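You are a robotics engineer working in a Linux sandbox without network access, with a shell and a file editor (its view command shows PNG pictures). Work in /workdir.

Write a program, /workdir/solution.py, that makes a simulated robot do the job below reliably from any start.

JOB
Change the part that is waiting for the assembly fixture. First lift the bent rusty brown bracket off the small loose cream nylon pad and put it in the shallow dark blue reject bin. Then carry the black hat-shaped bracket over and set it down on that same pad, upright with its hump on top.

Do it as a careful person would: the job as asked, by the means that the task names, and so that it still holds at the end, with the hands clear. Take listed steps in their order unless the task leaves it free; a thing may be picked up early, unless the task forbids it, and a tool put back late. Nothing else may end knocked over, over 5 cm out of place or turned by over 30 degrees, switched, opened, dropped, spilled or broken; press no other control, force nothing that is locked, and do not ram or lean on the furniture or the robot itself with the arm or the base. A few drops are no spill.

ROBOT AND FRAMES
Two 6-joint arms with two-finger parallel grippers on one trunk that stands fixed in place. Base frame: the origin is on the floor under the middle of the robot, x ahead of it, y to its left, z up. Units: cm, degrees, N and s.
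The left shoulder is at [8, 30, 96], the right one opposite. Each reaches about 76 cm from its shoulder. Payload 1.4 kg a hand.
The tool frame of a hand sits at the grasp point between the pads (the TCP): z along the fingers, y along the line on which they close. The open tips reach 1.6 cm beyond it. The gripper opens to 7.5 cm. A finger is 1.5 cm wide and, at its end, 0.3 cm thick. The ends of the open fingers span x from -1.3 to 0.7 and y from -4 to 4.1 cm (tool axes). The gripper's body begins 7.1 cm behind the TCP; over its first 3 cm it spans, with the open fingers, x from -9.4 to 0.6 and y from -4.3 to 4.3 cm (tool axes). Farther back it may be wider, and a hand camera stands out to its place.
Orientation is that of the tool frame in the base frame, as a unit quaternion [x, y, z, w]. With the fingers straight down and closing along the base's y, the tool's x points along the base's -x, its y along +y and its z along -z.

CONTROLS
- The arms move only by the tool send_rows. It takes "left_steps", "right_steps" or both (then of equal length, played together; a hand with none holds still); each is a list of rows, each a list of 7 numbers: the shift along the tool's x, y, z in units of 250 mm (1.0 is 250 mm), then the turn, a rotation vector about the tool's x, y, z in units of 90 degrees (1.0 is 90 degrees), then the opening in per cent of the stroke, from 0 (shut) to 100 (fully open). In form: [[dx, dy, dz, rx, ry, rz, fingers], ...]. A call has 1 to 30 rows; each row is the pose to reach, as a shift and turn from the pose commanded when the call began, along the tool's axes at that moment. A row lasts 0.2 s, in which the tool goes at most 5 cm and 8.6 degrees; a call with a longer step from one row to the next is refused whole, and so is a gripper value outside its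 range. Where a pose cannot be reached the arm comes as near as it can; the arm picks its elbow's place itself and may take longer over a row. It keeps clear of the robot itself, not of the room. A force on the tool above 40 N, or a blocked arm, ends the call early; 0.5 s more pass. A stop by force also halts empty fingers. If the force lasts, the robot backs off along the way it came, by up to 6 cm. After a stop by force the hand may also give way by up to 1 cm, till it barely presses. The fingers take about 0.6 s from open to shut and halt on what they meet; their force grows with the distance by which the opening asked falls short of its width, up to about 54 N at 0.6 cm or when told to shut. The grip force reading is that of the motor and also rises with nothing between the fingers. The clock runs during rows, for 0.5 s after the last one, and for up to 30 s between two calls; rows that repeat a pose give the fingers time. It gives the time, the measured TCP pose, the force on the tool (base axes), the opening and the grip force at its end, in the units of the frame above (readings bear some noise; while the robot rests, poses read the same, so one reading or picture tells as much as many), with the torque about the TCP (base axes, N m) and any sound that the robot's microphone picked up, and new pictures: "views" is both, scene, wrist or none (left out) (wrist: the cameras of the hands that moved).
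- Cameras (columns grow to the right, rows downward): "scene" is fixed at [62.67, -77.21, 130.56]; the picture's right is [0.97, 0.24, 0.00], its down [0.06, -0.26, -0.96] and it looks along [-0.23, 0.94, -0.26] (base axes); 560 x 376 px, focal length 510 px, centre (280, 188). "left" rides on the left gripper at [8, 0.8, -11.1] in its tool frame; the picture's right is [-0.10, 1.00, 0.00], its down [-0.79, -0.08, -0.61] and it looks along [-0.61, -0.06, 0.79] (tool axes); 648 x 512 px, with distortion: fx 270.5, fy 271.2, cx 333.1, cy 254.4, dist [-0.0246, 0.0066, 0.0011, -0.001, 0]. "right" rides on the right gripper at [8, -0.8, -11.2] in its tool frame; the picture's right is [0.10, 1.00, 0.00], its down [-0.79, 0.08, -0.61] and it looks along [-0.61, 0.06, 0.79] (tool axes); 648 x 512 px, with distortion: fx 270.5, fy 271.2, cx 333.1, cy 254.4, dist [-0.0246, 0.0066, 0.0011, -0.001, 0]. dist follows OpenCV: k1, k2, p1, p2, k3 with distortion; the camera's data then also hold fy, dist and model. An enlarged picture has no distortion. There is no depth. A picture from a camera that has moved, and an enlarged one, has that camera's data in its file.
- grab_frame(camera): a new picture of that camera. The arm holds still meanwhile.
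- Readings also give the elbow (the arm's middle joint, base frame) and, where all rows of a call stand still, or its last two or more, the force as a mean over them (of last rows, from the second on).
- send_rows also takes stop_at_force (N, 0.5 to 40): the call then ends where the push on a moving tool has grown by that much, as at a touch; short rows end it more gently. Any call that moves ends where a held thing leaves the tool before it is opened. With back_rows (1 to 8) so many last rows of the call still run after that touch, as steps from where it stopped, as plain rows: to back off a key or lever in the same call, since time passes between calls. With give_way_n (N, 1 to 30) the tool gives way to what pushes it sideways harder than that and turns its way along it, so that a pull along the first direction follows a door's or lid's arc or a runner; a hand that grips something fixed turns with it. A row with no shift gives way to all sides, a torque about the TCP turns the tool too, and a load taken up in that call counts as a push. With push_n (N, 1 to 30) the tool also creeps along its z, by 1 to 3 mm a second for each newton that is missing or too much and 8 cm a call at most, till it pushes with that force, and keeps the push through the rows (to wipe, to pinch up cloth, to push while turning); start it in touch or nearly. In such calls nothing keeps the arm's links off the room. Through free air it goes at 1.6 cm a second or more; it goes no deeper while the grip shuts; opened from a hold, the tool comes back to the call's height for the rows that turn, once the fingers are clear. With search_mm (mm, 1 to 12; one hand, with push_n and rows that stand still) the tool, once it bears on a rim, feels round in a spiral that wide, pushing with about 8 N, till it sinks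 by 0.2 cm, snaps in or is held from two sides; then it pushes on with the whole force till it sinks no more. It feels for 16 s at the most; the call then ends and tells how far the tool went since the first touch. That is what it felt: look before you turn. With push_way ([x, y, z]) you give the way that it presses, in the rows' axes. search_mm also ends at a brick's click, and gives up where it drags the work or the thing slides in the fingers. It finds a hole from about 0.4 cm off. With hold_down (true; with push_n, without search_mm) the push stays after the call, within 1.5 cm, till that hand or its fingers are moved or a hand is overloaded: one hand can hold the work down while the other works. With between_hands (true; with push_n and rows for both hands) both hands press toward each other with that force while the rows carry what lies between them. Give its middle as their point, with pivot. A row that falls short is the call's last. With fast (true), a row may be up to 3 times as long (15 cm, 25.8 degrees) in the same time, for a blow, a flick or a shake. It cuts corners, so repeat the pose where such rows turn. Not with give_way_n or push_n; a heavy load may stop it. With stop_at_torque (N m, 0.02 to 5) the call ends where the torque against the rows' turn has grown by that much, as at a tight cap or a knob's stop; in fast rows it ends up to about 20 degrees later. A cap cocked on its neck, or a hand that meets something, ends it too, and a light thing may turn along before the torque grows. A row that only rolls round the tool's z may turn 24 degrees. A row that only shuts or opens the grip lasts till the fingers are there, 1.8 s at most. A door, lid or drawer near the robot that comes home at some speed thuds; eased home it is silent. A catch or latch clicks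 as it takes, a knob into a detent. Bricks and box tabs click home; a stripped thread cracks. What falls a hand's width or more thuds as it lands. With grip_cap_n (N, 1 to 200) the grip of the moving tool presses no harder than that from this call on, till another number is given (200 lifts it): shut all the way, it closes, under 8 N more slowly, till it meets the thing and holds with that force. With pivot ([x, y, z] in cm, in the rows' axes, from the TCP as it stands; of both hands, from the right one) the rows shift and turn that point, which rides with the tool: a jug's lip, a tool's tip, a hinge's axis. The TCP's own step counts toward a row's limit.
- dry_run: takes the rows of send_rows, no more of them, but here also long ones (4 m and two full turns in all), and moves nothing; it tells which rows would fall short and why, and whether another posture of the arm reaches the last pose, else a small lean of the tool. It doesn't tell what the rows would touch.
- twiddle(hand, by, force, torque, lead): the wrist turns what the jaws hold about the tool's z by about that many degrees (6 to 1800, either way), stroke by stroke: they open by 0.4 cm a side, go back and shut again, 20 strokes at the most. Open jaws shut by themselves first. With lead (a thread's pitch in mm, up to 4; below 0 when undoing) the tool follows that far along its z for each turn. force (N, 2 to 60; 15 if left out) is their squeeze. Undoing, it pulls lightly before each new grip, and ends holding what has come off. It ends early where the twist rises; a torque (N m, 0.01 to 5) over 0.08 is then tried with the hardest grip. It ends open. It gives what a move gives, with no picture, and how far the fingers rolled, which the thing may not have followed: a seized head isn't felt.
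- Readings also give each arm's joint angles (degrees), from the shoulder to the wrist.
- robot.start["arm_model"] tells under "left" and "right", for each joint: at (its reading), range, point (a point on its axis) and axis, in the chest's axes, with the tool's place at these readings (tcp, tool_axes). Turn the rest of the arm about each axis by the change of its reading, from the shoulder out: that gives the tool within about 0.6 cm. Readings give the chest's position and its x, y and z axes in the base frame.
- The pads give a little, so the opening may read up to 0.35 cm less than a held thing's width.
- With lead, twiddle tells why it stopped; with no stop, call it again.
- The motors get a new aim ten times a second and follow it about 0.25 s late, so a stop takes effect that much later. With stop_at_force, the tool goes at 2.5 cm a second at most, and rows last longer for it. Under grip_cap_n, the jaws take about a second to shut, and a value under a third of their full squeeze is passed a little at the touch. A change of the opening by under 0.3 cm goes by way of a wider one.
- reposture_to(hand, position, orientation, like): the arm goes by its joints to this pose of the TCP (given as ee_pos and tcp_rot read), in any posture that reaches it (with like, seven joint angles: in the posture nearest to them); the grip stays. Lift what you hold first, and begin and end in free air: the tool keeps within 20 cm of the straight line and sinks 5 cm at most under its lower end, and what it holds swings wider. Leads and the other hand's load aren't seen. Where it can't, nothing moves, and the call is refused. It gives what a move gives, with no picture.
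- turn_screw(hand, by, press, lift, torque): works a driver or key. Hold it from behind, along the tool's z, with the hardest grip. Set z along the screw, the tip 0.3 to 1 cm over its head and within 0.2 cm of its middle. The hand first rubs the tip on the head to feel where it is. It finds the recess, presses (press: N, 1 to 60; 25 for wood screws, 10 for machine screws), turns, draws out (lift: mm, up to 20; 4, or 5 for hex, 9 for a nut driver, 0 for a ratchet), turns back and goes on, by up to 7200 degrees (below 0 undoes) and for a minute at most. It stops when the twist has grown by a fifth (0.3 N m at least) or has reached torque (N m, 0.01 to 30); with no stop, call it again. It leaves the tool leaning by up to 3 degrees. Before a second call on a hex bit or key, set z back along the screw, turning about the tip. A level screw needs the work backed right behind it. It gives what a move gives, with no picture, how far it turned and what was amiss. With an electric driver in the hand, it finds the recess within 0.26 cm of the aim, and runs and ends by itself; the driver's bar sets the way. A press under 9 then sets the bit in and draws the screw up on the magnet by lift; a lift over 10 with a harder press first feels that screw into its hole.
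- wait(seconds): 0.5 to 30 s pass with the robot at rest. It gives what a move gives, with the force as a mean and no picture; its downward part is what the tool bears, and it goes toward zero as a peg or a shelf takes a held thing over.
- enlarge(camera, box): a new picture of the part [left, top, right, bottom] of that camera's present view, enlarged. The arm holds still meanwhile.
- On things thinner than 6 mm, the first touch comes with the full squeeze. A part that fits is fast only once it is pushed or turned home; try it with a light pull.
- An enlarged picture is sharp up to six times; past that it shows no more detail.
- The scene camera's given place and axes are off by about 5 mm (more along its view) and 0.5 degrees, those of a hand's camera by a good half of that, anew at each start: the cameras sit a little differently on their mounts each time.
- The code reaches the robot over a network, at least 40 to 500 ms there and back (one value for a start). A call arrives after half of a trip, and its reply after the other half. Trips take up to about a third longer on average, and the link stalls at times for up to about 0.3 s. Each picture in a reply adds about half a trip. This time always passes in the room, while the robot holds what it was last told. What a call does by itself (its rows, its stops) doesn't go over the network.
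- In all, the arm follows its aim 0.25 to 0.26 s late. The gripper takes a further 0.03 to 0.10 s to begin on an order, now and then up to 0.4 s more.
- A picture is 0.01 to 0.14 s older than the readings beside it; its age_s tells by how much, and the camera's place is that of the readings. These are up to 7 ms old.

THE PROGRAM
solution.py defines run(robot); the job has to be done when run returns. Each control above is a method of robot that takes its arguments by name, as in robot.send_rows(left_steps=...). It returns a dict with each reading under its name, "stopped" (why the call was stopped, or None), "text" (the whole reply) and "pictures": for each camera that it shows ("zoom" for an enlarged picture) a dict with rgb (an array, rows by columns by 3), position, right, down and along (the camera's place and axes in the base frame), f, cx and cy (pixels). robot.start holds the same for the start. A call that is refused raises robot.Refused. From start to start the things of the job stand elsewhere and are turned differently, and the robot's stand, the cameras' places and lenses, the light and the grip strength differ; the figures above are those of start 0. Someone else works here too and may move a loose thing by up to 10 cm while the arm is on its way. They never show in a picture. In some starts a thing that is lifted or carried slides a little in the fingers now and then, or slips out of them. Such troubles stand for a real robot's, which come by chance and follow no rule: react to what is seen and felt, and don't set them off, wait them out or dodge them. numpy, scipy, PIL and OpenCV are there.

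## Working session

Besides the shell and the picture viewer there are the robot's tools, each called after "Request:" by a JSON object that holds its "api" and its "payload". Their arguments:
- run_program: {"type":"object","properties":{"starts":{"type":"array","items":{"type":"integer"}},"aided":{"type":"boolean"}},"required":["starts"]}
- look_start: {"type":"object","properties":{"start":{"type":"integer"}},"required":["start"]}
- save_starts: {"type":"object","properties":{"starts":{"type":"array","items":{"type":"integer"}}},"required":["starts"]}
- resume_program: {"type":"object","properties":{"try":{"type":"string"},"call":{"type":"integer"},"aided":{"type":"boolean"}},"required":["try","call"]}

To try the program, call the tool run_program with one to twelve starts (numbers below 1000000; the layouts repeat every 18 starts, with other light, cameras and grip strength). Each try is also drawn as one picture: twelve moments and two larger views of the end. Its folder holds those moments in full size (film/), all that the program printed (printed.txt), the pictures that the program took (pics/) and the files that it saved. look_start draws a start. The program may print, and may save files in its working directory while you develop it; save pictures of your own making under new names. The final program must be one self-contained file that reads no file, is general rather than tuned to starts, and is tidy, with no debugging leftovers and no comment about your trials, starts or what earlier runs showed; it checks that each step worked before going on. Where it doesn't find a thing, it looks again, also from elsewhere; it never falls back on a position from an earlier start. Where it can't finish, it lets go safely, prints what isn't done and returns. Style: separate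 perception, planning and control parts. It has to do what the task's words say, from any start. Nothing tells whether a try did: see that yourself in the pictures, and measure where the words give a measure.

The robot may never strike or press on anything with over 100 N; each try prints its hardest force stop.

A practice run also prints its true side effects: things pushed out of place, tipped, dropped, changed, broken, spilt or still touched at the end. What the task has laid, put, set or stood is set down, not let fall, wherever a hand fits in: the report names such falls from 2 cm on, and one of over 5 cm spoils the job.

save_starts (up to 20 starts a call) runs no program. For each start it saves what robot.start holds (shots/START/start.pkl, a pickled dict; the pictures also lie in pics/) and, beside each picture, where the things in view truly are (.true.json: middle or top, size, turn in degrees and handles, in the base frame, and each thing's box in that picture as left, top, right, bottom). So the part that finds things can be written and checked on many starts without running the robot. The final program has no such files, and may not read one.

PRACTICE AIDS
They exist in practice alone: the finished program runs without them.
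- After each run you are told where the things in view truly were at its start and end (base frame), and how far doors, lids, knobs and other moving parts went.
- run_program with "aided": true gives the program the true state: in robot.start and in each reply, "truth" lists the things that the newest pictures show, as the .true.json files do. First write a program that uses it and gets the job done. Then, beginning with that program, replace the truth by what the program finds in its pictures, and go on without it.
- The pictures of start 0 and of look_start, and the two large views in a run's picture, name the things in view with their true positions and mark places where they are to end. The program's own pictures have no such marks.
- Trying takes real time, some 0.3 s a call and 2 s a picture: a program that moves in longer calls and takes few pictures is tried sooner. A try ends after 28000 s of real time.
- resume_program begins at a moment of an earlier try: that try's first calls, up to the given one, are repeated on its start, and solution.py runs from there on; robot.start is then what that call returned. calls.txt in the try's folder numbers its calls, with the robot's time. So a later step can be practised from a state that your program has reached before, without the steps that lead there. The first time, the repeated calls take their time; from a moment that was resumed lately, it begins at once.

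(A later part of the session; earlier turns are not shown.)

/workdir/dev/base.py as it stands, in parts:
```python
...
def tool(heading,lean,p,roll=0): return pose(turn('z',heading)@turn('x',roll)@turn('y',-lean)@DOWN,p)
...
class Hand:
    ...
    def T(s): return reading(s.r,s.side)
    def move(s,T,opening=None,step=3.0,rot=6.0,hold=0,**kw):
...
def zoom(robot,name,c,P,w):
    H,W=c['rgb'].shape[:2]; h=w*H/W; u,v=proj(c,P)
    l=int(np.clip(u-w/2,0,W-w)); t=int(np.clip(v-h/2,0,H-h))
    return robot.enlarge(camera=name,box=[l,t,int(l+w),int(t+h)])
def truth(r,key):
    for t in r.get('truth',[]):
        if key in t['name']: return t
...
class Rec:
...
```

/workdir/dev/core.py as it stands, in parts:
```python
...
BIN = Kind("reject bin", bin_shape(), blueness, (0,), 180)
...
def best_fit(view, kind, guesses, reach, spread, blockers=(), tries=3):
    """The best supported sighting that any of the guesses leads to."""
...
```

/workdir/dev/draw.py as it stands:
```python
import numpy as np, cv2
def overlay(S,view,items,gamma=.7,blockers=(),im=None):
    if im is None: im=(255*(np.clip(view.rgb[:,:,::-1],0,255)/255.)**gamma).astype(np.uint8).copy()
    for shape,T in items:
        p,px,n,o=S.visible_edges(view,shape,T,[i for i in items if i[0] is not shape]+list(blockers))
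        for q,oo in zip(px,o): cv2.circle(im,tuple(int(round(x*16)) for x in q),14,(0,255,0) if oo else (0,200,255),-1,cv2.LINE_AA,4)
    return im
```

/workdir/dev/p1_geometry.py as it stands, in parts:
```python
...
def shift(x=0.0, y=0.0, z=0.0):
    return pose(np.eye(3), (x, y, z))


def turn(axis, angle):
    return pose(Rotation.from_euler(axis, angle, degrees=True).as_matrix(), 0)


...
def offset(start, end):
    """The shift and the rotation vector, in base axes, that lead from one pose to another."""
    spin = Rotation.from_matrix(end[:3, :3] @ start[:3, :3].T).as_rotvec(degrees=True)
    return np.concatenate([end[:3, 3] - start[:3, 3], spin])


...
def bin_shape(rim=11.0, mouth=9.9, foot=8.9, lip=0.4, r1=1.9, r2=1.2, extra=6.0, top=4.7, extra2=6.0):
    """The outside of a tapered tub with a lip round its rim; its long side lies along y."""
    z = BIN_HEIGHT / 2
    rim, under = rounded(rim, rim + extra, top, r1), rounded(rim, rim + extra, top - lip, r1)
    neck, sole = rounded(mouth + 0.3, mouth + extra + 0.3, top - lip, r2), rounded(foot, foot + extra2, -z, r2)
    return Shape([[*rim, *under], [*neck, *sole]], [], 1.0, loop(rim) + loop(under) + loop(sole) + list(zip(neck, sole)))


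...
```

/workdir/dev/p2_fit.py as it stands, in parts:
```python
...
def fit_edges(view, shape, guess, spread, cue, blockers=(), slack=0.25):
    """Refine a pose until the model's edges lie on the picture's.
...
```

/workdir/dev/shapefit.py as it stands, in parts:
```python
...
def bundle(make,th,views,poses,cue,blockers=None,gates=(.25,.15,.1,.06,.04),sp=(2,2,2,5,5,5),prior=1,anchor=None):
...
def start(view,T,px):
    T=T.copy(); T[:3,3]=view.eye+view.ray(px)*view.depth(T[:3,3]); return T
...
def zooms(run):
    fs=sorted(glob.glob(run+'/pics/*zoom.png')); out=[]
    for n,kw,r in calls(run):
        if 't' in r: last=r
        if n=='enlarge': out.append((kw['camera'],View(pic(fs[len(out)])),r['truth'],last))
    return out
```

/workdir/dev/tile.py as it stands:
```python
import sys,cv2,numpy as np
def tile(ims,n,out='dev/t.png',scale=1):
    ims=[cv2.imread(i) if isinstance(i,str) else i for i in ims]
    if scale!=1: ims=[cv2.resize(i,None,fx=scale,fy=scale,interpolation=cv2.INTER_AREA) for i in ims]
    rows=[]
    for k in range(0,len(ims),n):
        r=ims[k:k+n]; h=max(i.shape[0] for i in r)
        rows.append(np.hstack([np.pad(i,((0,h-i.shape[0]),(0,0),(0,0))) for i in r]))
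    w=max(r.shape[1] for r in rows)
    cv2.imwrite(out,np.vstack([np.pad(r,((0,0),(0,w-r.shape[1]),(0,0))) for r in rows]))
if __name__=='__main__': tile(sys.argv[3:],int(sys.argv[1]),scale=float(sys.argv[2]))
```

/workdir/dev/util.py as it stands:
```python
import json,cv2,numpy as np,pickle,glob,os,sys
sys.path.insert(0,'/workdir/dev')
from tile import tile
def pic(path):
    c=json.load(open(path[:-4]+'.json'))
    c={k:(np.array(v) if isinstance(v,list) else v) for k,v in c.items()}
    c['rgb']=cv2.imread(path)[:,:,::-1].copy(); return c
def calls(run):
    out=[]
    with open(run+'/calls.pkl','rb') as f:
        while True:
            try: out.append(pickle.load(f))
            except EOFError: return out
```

View /workdir/dev/m0.png

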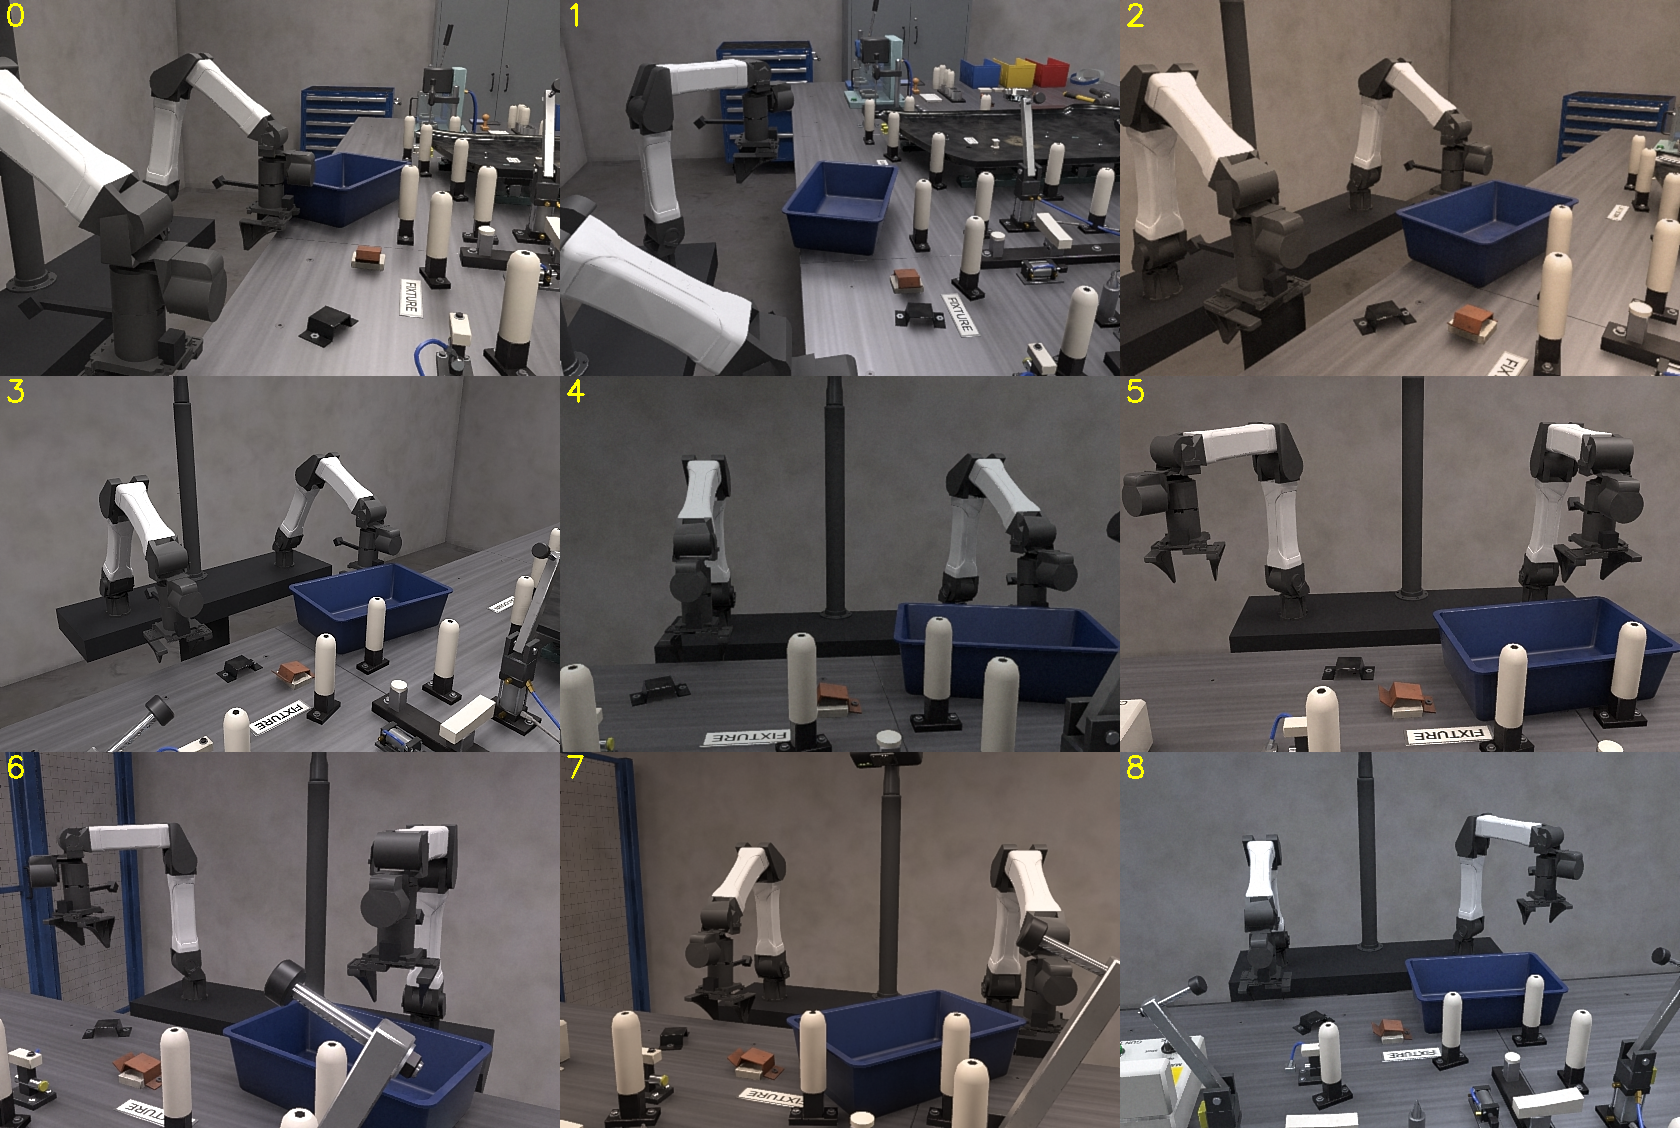

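View /workdir/dev/m1.png

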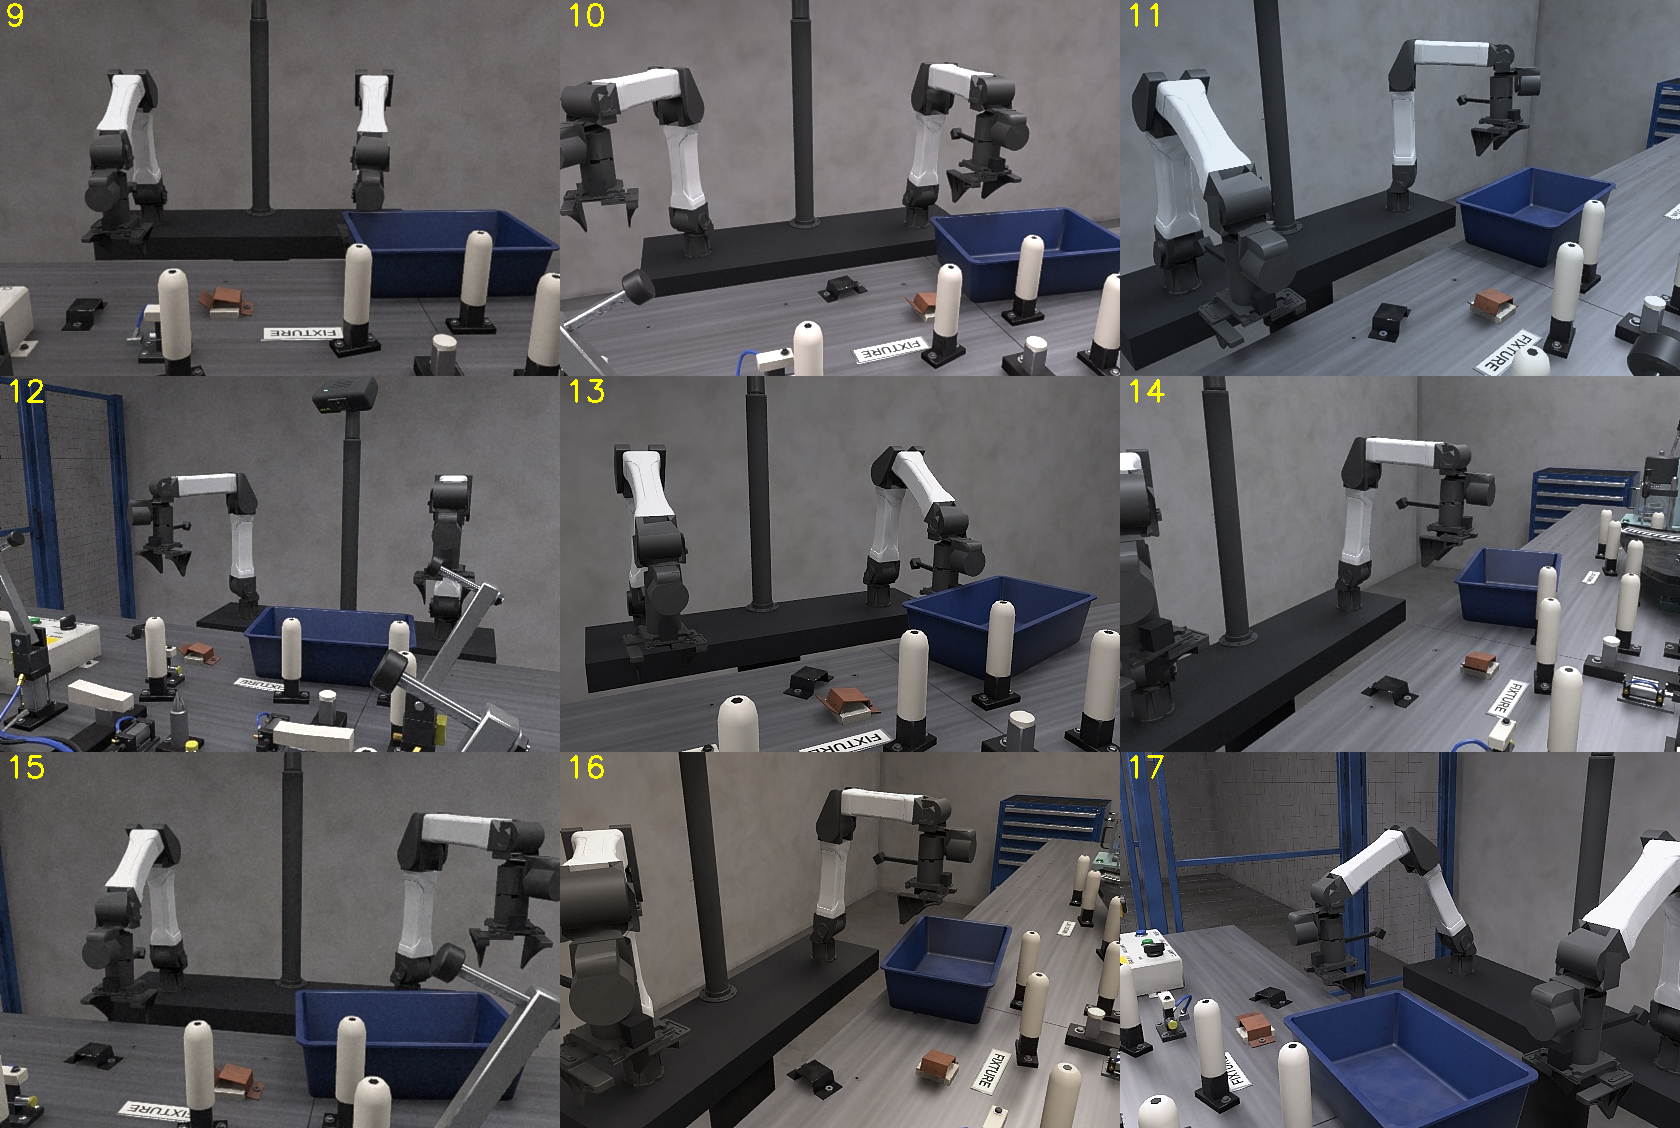

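```bash
cd /workdir && ls runs/004_start16/pics/*.png runs/005_start6/pics/*.png | tr '\n' ' '; cat dev/shapefit.py; sed -n '/^def run/,$p' runs/005_start6/solution.py
```

```text
runs/004_start16/pics/000_left.png runs/004_start16/pics/000_right.png runs/004_start16/pics/000_scene.png runs/004_start16/pics/001_zoom.png runs/004_start16/pics/002_zoom.png runs/004_start16/pics/003_zoom.png runs/004_start16/pics/007_right.png runs/004_start16/pics/007_scene.png runs/004_start16/pics/008_zoom.png runs/004_start16/pics/009_right.png runs/004_start16/pics/009_scene.png runs/004_start16/pics/010_zoom.png runs/004_start16/pics/011_right.png runs/004_start16/pics/011_scene.png runs/004_start16/pics/012_zoom.png runs/004_start16/pics/013_right.png runs/004_start16/pics/013_scene.png runs/004_start16/pics/014_zoom.png runs/004_start16/pics/015_zoom.png runs/004_start16/pics/016_zoom.png runs/004_start16/pics/022_right.png runs/004_start16/pics/022_scene.png runs/004_start16/pics/023_zoom.png runs/004_start16/pics/024_zoom.png runs/005_start6/pics/000_left.png runs/005_start6/pics/000_right.png runs/005_start6/pics/000_scene.png runs/005_start6/pics/001_zoom.png runs/005_start6/pics/002_zoom.png runs/005_start6/pics/008_zoom.png runs/005_start6/pics/013_zoom.png runs/005_start6/pics/015_zoom.png runs/005_start6/pics/016_zoom.png runs/005_start6/pics/019_zoom.png runs/005_start6/pics/025_zoom.png runs/005_start6/pics/029_zoom.png runs/005_start6/pics/035_zoom.png runs/005_start6/pics/040_zoom.png runs/005_start6/pics/042_zoom.png runs/005_start6/pics/043_zoom.png runs/005_start6/pics/046_zoom.png runs/005_start6/pics/048_zoom.png runs/005_start6/pics/049_zoom.png runs/005_start6/pics/052_zoom.png runs/005_start6/pics/053_zoom.png runs/005_start6/pics/055_zoom.png runs/005_start6/pics/059_zoom.png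 runs/005_start6/pics/060_zoom.png runs/005_start6/pics/062_zoom.png from util import *
import core as S
from core import *
from draw import overlay
from scipy.optimize import least_squares
_i=Shape.__init__
def init(self,solids,edges=(),spacing=.3,blunt=(),face=None):
    _i(self,solids,edges,spacing,blunt,face); self.edges=np.asarray([*edges,*blunt],float); self.ix=[];self.fr=[]
    for j,(a,b) in enumerate(self.edges):
        n=max(1,round(np.linalg.norm(b-a)/spacing)); self.ix+=[j]*n; self.fr+=[(k+.5)/n for k in range(n)]
    self.ix=np.array(self.ix);self.fr=np.array(self.fr)
Shape.__init__=init
def bundle(make,th,views,poses,cue,blockers=None,gates=(.25,.15,.1,.06,.04),sp=(2,2,2,5,5,5),prior=1,anchor=None):
    th=np.array(th,float); th0=th.copy(); blockers=blockers or [()]*len(views)
    for gate in gates:
        sh=make(th); obs=[]
        for i,v in enumerate(views):
            poses[i]=fit_edges(v,sh,poses[i],sp,cue,blockers[i],slack=gate).pose
            p,px,n,o=visible_edges(v,sh,poses[i],blockers[i]); sc=v.scale(poses[i][:3,3])
            loc=apply(inverse(poses[i]),p); k=np.argmin(np.linalg.norm(loc[:,None]-sh.points[None],axis=2),1)
            pl,st=edge_candidates(v,px,n,o,int(gate*sc*2+2),cue); w=st*np.exp(-.5*(pl/(gate*sc))**2)
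            j=w.argmax(1); t=pl[np.arange(len(j)),j]; w=st[np.arange(len(j)),j]*np.where(o,1,.4)
            obs.append((sh.ix[k],sh.fr[k],px+n*t[:,None],n,w))
        cache={}
        def f(x):
            key=x[:len(th)].tobytes()
            if key not in cache: cache[key]=make(x[:len(th)]).edges
            e=cache[key]; out=[(x[:len(th)]-th0)*prior]
            for i,(ix,fr,tg,n,w) in enumerate(obs):
                d=x[len(th)+6*i:][:6]
                P=e[ix,0]+(e[ix,1]-e[ix,0])*fr[:,None]
                out+= [((views[i].project(apply(displaced(poses[i],d),P))-tg)*n).sum(1)*w,d*.1 if anchor is None else (offset(anchor[i],poses[i])+d)*3]
            return np.concatenate(out)
        r=least_squares(f,np.r_[th,np.zeros(6*len(views))],loss='soft_l1',f_scale=.7,max_nfev=15)
        th=r.x[:len(th)]
        for i in range(len(views)): poses[i]=displaced(poses[i],r.x[len(th)+6*i:][:6])
    print(th.round(3),np.abs(r.fun).mean().round(3))
    return make(th)
rust=lambda c:(c[...,0]-c[...,1])/(c[...,0]+c[...,1]+20)
dark=lambda c:-c.mean(-1)
def start(view,T,px):
    T=T.copy(); T[:3,3]=view.eye+view.ray(px)*view.depth(T[:3,3]); return T
def snap(view,shape,T,like):
    m=np.zeros(view.rgb.shape[:2],np.uint8)
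    for s in shape.face.solids: cv2.fillConvexPoly(m,cv2.convexHull(view.project(apply(T,s)).astype(np.int32)),1)
    ring=cv2.dilate(m,np.ones((21,21),np.uint8))-m
    k=(m/m.sum()-ring/ring.sum()).astype(np.float32)
    r=cv2.matchTemplate(np.pad(like.astype(np.float32),70,mode='edge'),k,cv2.TM_CCORR); y,x=np.unravel_index(r.argmax(),r.shape)
    return start(view,T,view.project(T[:3,3])+[x-70,y-70])
def zooms(run):
    fs=sorted(glob.glob(run+'/pics/*zoom.png')); out=[]
    for n,kw,r in calls(run):
        if 't' in r: last=r
        if n=='enlarge': out.append((kw['camera'],View(pic(fs[len(out)])),r['truth'],last))
    return out
def run(robot):
    robot=Rec(robot)
    sc=robot.start['pictures']['scene']
    R=Hand(robot,'right')
    g=lambda k: truth(robot.start,k)
    ru=np.array(g('rusty')['centre']); hat=np.array(g('hat')['centre']); pad=np.array(g('pad')['centre'])
    zoom(robot,'scene',sc,ru,94); zoom(robot,'scene',sc,hat,94)
    def wz(): return robot.enlarge(camera='right',box=[153,70,513,354])
    def sz(): return zoom(robot,'scene',sc,apply(R.T,[0,0,2]),120)
    def up(T,d): return pose(None,[0,0,d])@T
    p=R.T[:3,3]
    R.move(tool(0,10,[p[0],p[1],104]))
    R.move(tool(0,20,[38,-20,106]))
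    lean=30
    T=tool(0,lean,ru+[-.4,.27,1.5],roll=-10)
    R.move(up(T,8),opening=85);R.move(up(T,4)); wz()
    R.move(up(T,2),step=.7);R.move(T,step=.5);R.move(T); wz()
    R.grip(0,6,grip_cap_n=25); wz(); sz()
    R.move(up(T,6),step=1); r=wz(); log(truth(r,'rusty'),truth(r,'pad'))
    for k in range(2):
        r=robot.wait(seconds=15); log(truth(r,'rusty'),r['right_finger_gap'])
    T2=tool(0,lean,[50,-32,92.8])
    R.move(up(T2,6)); r=wz(); log(truth(r,'rusty'))
    R.move(up(T2,2));
    R.move(up(T2,-1.5),step=.4,stop_at_force=8); r=wz(); log(truth(r,'rusty'))
    R.grip(80); R.move(up(T2,8))
    yaw=(g('hat')['yaw']+90)%180-90
    T=tool(yaw,lean,hat+[0,0,1.1])
    R.move(up(T,8),opening=100);R.move(up(T,4)); wz()
    R.move(up(T,2),step=.7);R.move(T,step=.5);R.move(T); wz()
    R.grip(0,6,grip_cap_n=40); wz(); sz()
    R.move(up(T,5),step=1); r=wz(); log(truth(r,'hat'))
    T2=tool(20,lean,pad+[0,0,2.9])
    R.move(up(T2,4)); r=wz(); sz(); log(truth(r,'hat'))
    R.move(up(T2,1.5),step=.7); r=wz(); sz(); log(truth(r,'hat'))
    R.move(up(T2,-1.2),step=.3,stop_at_force=6); r=wz(); log(truth(r,'hat'))
    R.grip(100); R.move(up(T2,4),step=1); wz(); sz()
    R.move(tool(0,20,[30,-30,104]))
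    zoom(robot,'scene',sc,ru,94)
```

```bash
cd /workdir && p=runs/005_start6/pics; python3 dev/tile.py 4 0.6 $p/008_zoom.png $p/013_zoom.png $p/015_zoom.png $p/019_zoom.png $p/035_zoom.png $p/040_zoom.png $p/042_zoom.png $p/048_zoom.png $p/052_zoom.png $p/055_zoom.png $p/059_zoom.png runs/004_start16/pics/007_right.png
```

```text
(no output)
```

View /workdir/dev/t.png

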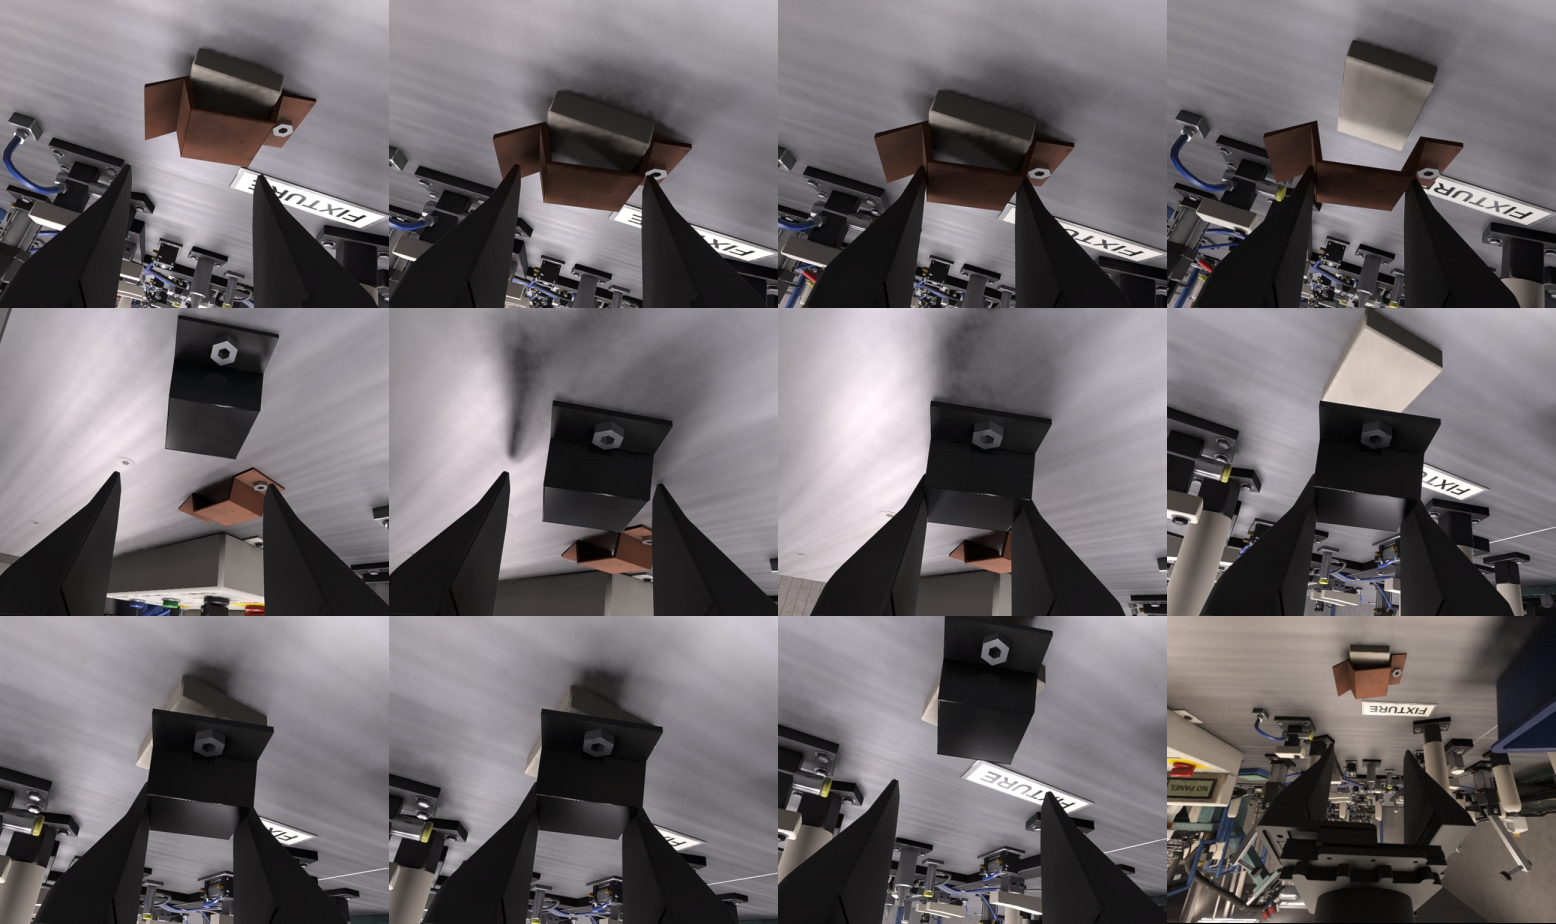

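```bash
cd /workdir && cp dev/base.py solution.py && cat >> solution.py <<'EOF'
def run(robot):
    robot=Rec(robot)
    sc=robot.start['pictures']['scene']
    g=lambda k: np.array(truth(robot.start,k)['centre'])
    H=[Hand(robot,'left'),Hand(robot,'right')]
    for h in H:
        p=h.T[:3,3]
        h.move(tool(0,0,[24.5,p[1],p[2]]),step=1.5); h.move(tool(0,12,[24.5,p[1],105]),step=2)
    robot.grab_frame(camera='scene')
    for k,r in (('rusty',9),('hat',9),('bin',26)):
        d=(g(k)-sc['position'])@sc['along']
        zoom(robot,'scene',sc,g(k),int(np.clip(2*r*sc['f']/d,94,558)))
    px=g('pad')[0]
    H[1].move(tool(0,20,[px-21,-22,105]),views='wrist')
    robot.enlarge(camera='right',box=[153,70,513,354])
    H[0].move(tool(0,20,[px-21,22,105]),views='wrist')
    robot.enlarge(camera='left',box=[153,70,513,354])
EOF
```

```text
(no output)
```

Request:
{"api": "run_program", "payload": {"starts": [18,19,20,21,22,23,24,25,26,27,28,30], "aided": true}}

```text
start 18: the program ran to its end; ended at 12 s after 12 calls; force stops 0; side effects: none; picture: runs/007_start18/film.png
truly, at the start (base frame, cm): bent rusty bracket middle [58.0, 14.8, 91.9], turned -90.0 degrees; blue reject bin middle [48.7, 49.7, 95.0], turned -25.0 degrees; black hat bracket middle [54.2, -9.8, 91.1], turned 64.0 degrees; spare nylon rest pad middle [58.0, 14.6, 90.7], turned -90.0 degrees
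truly, at the end (base frame, cm): bent rusty bracket middle [58.0, 14.8, 91.9], turned -90.0 degrees; blue reject bin middle [48.7, 49.7, 95.0], turned -25.0 degrees; black hat bracket middle [54.2, -9.8, 91.1], turned 64.0 degrees; spare nylon rest pad middle [58.0, 14.6, 90.7], turned -90.0 degrees; fixture clamp switch middle [68.3, -44.0, 98.8], turned to 0.0 degrees (shut 0.0, open 90.0)
truly, parts that move: fixture clamp switch turns from 0 (shut) to 90 (open) degrees: 0 at the start, 0 to 0 on the way, 0 at the end

start 19: the program ran to its end; ended at 11 s after 12 calls; force stops 0; side effects: none; picture: runs/007_start19/film.png
truly, at the start (base frame, cm): bent rusty bracket middle [58.0, 13.1, 91.9], turned -90.0 degrees; blue reject bin middle [48.9, 42.3, 95.0], turned -18.0 degrees; black hat bracket middle [58.1, 2.2, 91.1], turned -10.0 degrees; spare nylon rest pad middle [58.0, 12.9, 90.7], turned -90.0 degrees; fixture clamp switch middle [68.3, -44.0, 98.8], turned to 0.0 degrees (shut 0.0, open 90.0)
truly, at the end (base frame, cm): bent rusty bracket middle [58.0, 13.1, 91.9], turned -90.0 degrees; blue reject bin middle [48.9, 42.3, 95.0], turned -18.0 degrees; black hat bracket middle [58.1, 2.2, 91.1], turned -10.0 degrees; spare nylon rest pad middle [58.0, 12.9, 90.7], turned -90.0 degrees; fixture clamp switch middle [68.3, -44.0, 98.8], turned to 0.0 degrees (shut 0.0, open 90.0)
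truly, parts that move: fixture clamp switch turns from 0 (shut) to 90 (open) degrees: 0 at the start, 0 to 0 on the way, 0 at the end

start 20: the program ran to its end; ended at 14 s after 12 calls; force stops 0; side effects: none; picture: runs/007_start20/film.png
truly, at the start (base frame, cm): bent rusty bracket middle [63.0, -13.3, 91.9], turned -90.0 degrees; blue reject bin middle [52.7, 15.2, 95.0], turned -11.0 degrees; black hat bracket middle [50.6, -19.0, 91.1], turned 58.0 degrees; spare nylon rest pad middle [63.0, -13.5, 90.7], turned -90.0 degrees
truly, at the end (base frame, cm): bent rusty bracket middle [63.0, -13.3, 91.9], turned -90.0 degrees; blue reject bin middle [52.7, 15.2, 95.0], turned -11.0 degrees; black hat bracket middle [50.6, -19.0, 91.1], turned 58.0 degrees; spare nylon rest pad middle [63.0, -13.5, 90.7], turned -90.0 degrees

start 21: the program ran to its end; ended at 21 s after 12 calls; force stops 0; side effects: none; picture: runs/007_start21/film.png
truly, at the start (base frame, cm): bent rusty bracket middle [68.0, -16.9, 91.9], turned -90.0 degrees; blue reject bin middle [60.6, 13.2, 95.0], turned -9.0 degrees; black hat bracket middle [58.2, -23.9, 91.1], turned -89.0 degrees; spare nylon rest pad middle [68.0, -17.1, 90.7], turned -90.0 degrees
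truly, at the end (base frame, cm): bent rusty bracket middle [68.0, -16.9, 91.9], turned -90.0 degrees; blue reject bin middle [60.6, 13.2, 95.0], turned -9.0 degrees; black hat bracket middle [58.2, -23.9, 91.1], turned -89.0 degrees; spare nylon rest pad middle [68.0, -17.1, 90.7], turned -90.0 degrees

start 22: the program ran to its end; ended at 14 s after 12 calls; force stops 0; side effects: none; picture: runs/007_start22/film.png
truly, at the start (base frame, cm): bent rusty bracket middle [58.0, -5.0, 91.9], turned -90.0 degrees; blue reject bin middle [49.2, 24.0, 95.0], turned 167.0 degrees; black hat bracket middle [51.0, -32.8, 91.1], turned -68.0 degrees; spare nylon rest pad middle [58.0, -5.2, 90.7], turned -90.0 degrees
truly, at the end (base frame, cm): bent rusty bracket middle [58.0, -5.0, 91.9], turned -90.0 degrees; blue reject bin middle [49.2, 24.0, 95.0], turned 167.0 degrees; black hat bracket middle [51.0, -32.8, 91.1], turned -68.0 degrees; spare nylon rest pad middle [58.0, -5.2, 90.7], turned -90.0 degrees

start 23: the program ran to its end; ended at 12 s after 12 calls; force stops 0; side effects: none; picture: runs/007_start23/film.png
truly, at the start (base frame, cm): bent rusty bracket middle [53.0, -7.3, 91.9], turned -90.0 degrees; blue reject bin middle [47.5, 17.0, 95.0], turned 7.0 degrees; black hat bracket middle [41.9, -16.5, 91.1], turned -96.0 degrees; spare nylon rest pad middle [53.0, -7.5, 90.7], turned -90.0 degrees
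truly, at the end (base frame, cm): bent rusty bracket middle [53.0, -7.3, 91.9], turned -90.0 degrees; blue reject bin middle [47.5, 17.0, 95.0], turned 7.0 degrees; black hat bracket middle [41.9, -16.5, 91.1], turned -96.0 degrees; spare nylon rest pad middle [53.0, -7.5, 90.7], turned -90.0 degrees; fixture clamp switch middle [63.3, -49.0, 98.8], turned to 0.0 degrees (shut 0.0, open 90.0)
truly, parts that move: fixture clamp switch turns from 0 (shut) to 90 (open) degrees: 0 at the start, 0 to 0 on the way, 0 at the end

start 24: the program ran to its end; ended at 10 s after 12 calls; force stops 0; side effects: none; picture: runs/007_start24/film.png
truly, at the start (base frame, cm): bent rusty bracket middle [53.0, -6.1, 91.9], turned -90.0 degrees; blue reject bin middle [43.3, 26.5, 95.0], turned -13.0 degrees; black hat bracket middle [41.7, -25.2, 91.1], turned -55.0 degrees; spare nylon rest pad middle [53.0, -6.3, 90.7], turned -90.0 degrees; reset button middle [63.3, -64.0, 98.3], slid to -0.0 (shut 0.0, open 0.4)
truly, at the end (base frame, cm): bent rusty bracket middle [53.0, -6.1, 91.9], turned -90.0 degrees; blue reject bin middle [43.3, 26.5, 95.0], turned -13.0 degrees; black hat bracket middle [41.7, -25.2, 91.1], turned -55.0 degrees; spare nylon rest pad middle [53.0, -6.3, 90.7], turned -90.0 degrees; fixture clamp switch middle [63.3, -44.0, 98.8], turned to 0.0 degrees (shut 0.0, open 90.0)
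truly, parts that move: reset button slides from 0 (shut) to 4 (open) mm: -0 at the start, -0 to -0 on the way, -0 at the end; fixture clamp switch turns from 0 (shut) to 90 (open) degrees: 0 at the start, 0 to 0 on the way, 0 at the end

start 25: the program ran to its end; ended at 12 s after 12 calls; force stops 0; side effects: none; picture: runs/007_start25/film.png
truly, at the start (base frame, cm): bent rusty bracket middle [58.0, -9.5, 91.9], turned -90.0 degrees; blue reject bin middle [51.8, 15.2, 95.0], turned -132.0 degrees; black hat bracket middle [50.6, -31.3, 91.1], turned -157.0 degrees; spare nylon rest pad middle [58.0, -9.7, 90.7], turned -90.0 degrees; fixture clamp switch middle [68.3, -49.0, 98.8], turned to 0.0 degrees (shut 0.0, open 90.0)
truly, at the end (base frame, cm): bent rusty bracket middle [58.0, -9.5, 91.9], turned -90.0 degrees; blue reject bin middle [51.8, 15.2, 95.0], turned -132.0 degrees; black hat bracket middle [50.6, -31.3, 91.1], turned -157.0 degrees; spare nylon rest pad middle [58.0, -9.7, 90.7], turned -90.0 degrees; fixture clamp switch middle [68.3, -49.0, 98.8], turned to 0.0 degrees (shut 0.0, open 90.0)
truly, parts that move: fixture clamp switch turns from 0 (shut) to 90 (open) degrees: 0 at the start, 0 to 0 on the way, 0 at the end

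start 26: the program ran to its end; ended at 13 s after 12 calls; force stops 0; side effects: none; picture: runs/007_start26/film.png
truly, at the start (base frame, cm): bent rusty bracket middle [58.0, -0.3, 91.9], turned -90.0 degrees; blue reject bin middle [49.6, 22.6, 95.0], turned -1.0 degrees; black hat bracket middle [50.5, -17.8, 91.1], turned 125.0 degrees; spare nylon rest pad middle [58.0, -0.5, 90.7], turned -90.0 degrees
truly, at the end (base frame, cm): bent rusty bracket middle [58.0, -0.3, 91.9], turned -90.0 degrees; blue reject bin middle [49.6, 22.6, 95.0], turned -1.0 degrees; black hat bracket middle [50.5, -17.8, 91.1], turned 125.0 degrees; spare nylon rest pad middle [58.0, -0.5, 90.7], turned -90.0 degrees; fixture clamp switch middle [68.3, -44.0, 98.8], turned to 0.0 degrees (shut 0.0, open 90.0)
truly, parts that move: fixture clamp switch turns from 0 (shut) to 90 (open) degrees: 0 at the start, 0 to 0 on the way, 0 at the end

start 27: the program ran to its end; ended at 15 s after 12 calls; force stops 0; side effects: none; picture: runs/007_start27/film.png
truly, at the start (base frame, cm): bent rusty bracket middle [63.0, -4.4, 91.9], turned -90.0 degrees; blue reject bin middle [50.3, 35.3, 95.0], turned -179.0 degrees; black hat bracket middle [64.7, -27.5, 91.1], turned 0.0 degrees; spare nylon rest pad middle [63.0, -4.6, 90.7], turned -90.0 degrees; fixture clamp switch middle [73.3, -39.0, 98.8], turned to 0.0 degrees (shut 0.0, open 90.0)
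truly, at the end (base frame, cm): bent rusty bracket middle [63.0, -4.4, 91.9], turned -90.0 degrees; blue reject bin middle [54.8, 29.3, 95.0], turned -179.0 degrees; black hat bracket middle [64.7, -27.5, 91.1], turned 0.0 degrees; spare nylon rest pad middle [63.0, -4.6, 90.7], turned -90.0 degrees; fixture clamp switch middle [73.3, -39.0, 98.8], turned to 0.0 degrees (shut 0.0, open 90.0); main switch middle [82.5, -39.0, 98.8], turned to 90.0 degrees (shut 0.0, open 90.0)
truly, parts that move: fixture clamp switch turns from 0 (shut) to 90 (open) degrees: 0 at the start, 0 to 0 on the way, 0 at the end; gun test button slides from 0 (shut) to 4 (open) mm: -0 at the start, -0 to -0 on the way, -0 at the end; main switch turns from 0 (shut) to 90 (open) degrees: 90 at the start, 90 to 90 on the way, 90 at the end

start 28: the program ran to its end; ended at 12 s after 12 calls; force stops 0; side effects: none; picture: runs/007_start28/film.png
truly, at the start (base frame, cm): bent rusty bracket middle [53.0, 9.4, 91.9], turned -90.0 degrees; blue reject bin middle [45.8, 34.4, 95.0], turned -7.0 degrees; black hat bracket middle [41.1, -3.8, 91.1], turned -79.0 degrees; spare nylon rest pad middle [53.0, 9.2, 90.7], turned -90.0 degrees
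truly, at the end (base frame, cm): bent rusty bracket middle [53.0, 9.4, 91.9], turned -90.0 degrees; blue reject bin middle [45.8, 34.4, 95.0], turned -7.0 degrees; black hat bracket middle [41.1, -3.8, 91.1], turned -79.0 degrees; spare nylon rest pad middle [53.0, 9.2, 90.7], turned -90.0 degrees; fixture clamp switch middle [63.3, -49.0, 98.8], turned to 0.0 degrees (shut 0.0, open 90.0)
truly, parts that move: fixture clamp switch turns from 0 (shut) to 90 (open) degrees: 0 at the start, 0 to 0 on the way, 0 at the end

start 30: the program ran to its end; ended at 11 s after 12 calls; force stops 0; side effects: none; picture: runs/007_start30/film.png
truly, at the start (base frame, cm): bent rusty bracket middle [53.0, -21.1, 91.9], turned -90.0 degrees; blue reject bin middle [46.7, 8.5, 95.0], turned 8.0 degrees; black hat bracket middle [42.3, -43.7, 91.1], turned -27.0 degrees; spare nylon rest pad middle [53.0, -21.3, 90.7], turned -90.0 degrees; fixture clamp switch middle [63.3, -49.0, 98.8], turned to 0.0 degrees (shut 0.0, open 90.0)
truly, at the end (base frame, cm): bent rusty bracket middle [53.0, -21.1, 91.9], turned -90.0 degrees; blue reject bin middle [46.7, 8.5, 95.0], turned 8.0 degrees; black hat bracket middle [42.3, -43.7, 91.1], turned -27.0 degrees; spare nylon rest pad middle [53.0, -21.3, 90.7], turned -90.0 degrees; fixture clamp switch middle [63.3, -49.0, 98.8], turned to 0.0 degrees (shut 0.0, open 90.0)
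truly, parts that move: fixture clamp switch turns from 0 (shut) to 90 (open) degrees: 0 at the start, 0 to 0 on the way, 0 at the end
```

```bash
cd /workdir && cat > dev/cal5.py <<'EOF'
from shapefit import *
np.set_printoptions(suppress=True,linewidth=200)
views=[];poses=[];tr=[]
for run in sorted(glob.glob('runs/007*')):
    z=zooms(run); cam,v,_,last=z[2]; T=calls(run)[0][2]['truth']
    t=[t for t in T if 'bin' in t['name']][0]
    P=shift(*t['centre'])@turn('z',t['yaw']); tr.append(P)
    f=best_fit(v,BIN,[P],2.5,(1,1,1,1,1,2)); views.append(v); poses.append(f.pose)
    print(run,offset(P,f.pose).round(1),round(f.support,2))
mk=lambda th: bin_shape(*th)
sh=bundle(mk,[11,9.9,8.9,.4,1.9,1.2,6,4.7,6],views,poses,blueness,gates=(.5,.3,.2,.12),sp=(1,1,1,1,1,1),anchor=tr)
for P,Q,v in zip(tr,poses,views): print(offset(P,Q).round(1), round(fit_edges(v,sh,Q,(1,1,1,1,1,1),blueness).support,2))
tile([overlay(S,v,[(sh,P)]) for v,P in zip(views,poses)][:6],3,scale=.95)
EOF
python3 dev/cal5.py; cat runs/007_start18/pics/*zoom.json | head -c 1500
```

```text
runs/007_start18 [ 2.4 -0.5  0.9  0.2 -0.4  0.1] 0.82
runs/007_start19 [ 0.8 -1.5  0.5 -0.3  0.2  1.7] 0.68
runs/007_start20 [ 1.6  0.8  0.9  0.3  0.2 -0.5] 0.9
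runs/007_start21 [-1.  -2.1  0.9 -0.5  0.8 -0.3] 0.87
runs/007_start22 [ 2.   0.1  0.2  0.2 -0.4 -0.1] 0.75
runs/007_start23 [ 1.6 -0.7  1.1  0.3 -0.   0.5] 0.8
runs/007_start24 [ 0.1 -0.9  0.7 -1.2  1.4  1.5] 0.78
runs/007_start25 [-1.7 -2.   1.6 -0.7 -0.  -0.3] 0.76
runs/007_start26 [ 2.  -0.3  1.1 -0.6 -1.1  0.9] 0.68
runs/007_start27 [-0.6  0.8  1.6  0.3 -0.4  0.1] 0.76
runs/007_start28 [ 2.  -1.1 -0.6 -0.7 -0.2 -2.2] 0.67
runs/007_start30 [ 0.6 -1.9  0.8  0.2 -0.3  0.6] 0.67
[11.334 10.176  9.245  0.362  2.     1.01   6.006  4.656  6.   ] 0.302
[ 0.6 -0.3  0.2  0.2 -0.1  0. ] 0.83
[ 0.8 -0.6  0.4  0.1 -0.2 -0.1] 0.68
[ 0.3  0.7  0.   0.2  0.1 -0.4] 0.91
[-0.9  0.2 -0.1  0.1  0.8 -0.4] 0.93
[ 0.3  0.5 -0.5  0.2 -0.2  0.1] 0.76
[ 0.2 -0.3  0.2  0.5 -0.   0.4] 0.88
[-0.8  1.1 -0.4 -0.8  1.4  1. ] 0.79
[-1.1  0.6  0.6  0.1 -0.3  0.2] 0.86
[-0.2  0.8  0.2 -0.4 -0.2  0.5] 0.74
[ 0.3 -0.2  0.8 -0.1 -0.  -0.1] 0.88
[ 1.4  0.4 -0.9 -0.5  0.2 -0.2] 0.68
[-0.6 -0.6  0.   0.5 -0.3  0.2] 0.7
{"position": [140.26, 38.89, 135.58], "right": [-0.1463, 0.9892, 0.0], "down": [0.2546, 0.0376, -0.9663], "along": [-0.9559, -0.1414, -0.2574], "f": 2921.8, "cx": 650.5, "cy": -445.5, "age_s": 0.037}{"position": [140.26, 38.89, 135.58], "right": [-0.1463, 0.9892, 0.0], "down": [0.2546, 0.0376, -0.9663], "along": [-0.9559, -0.1414, -0.2574], "f": 3077.2, "cx": 1370.2, "cy": -398.8, "age_s": 0.034}{"position": [140.26, 38.89, 135.58], "right": [-0.1463, 0.9892, 0.0], "down": [0.2546, 0.0376, -0.9663], "along": [-0.9559, -0.1414, -0.2574], "f": 1040.5, "cx": 20.1, "cy": 12.7, "age_s": 0.031}{"position": [25.26, -22.93, 112.98], "right": [-0.0964, 0.9948, -0.032], "down": [0.5228, 0.078, 0.8489], "along": [0.847, 0.0651, -0.5275], "f": 477.7, "cx": 323.2, "cy": 333.8, "age_s": 0.038}{"position":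 [25.49, 22.96, 113.15], "right": [0.093, 0.9952, 0.0303], "down": [0.5294, -0.0752, 0.8451], "along": [0.8434, -0.0625, -0.5337], "f": 477.7, "cx": 323.2, "cy": 333.8, "age_s": 0.023}
```

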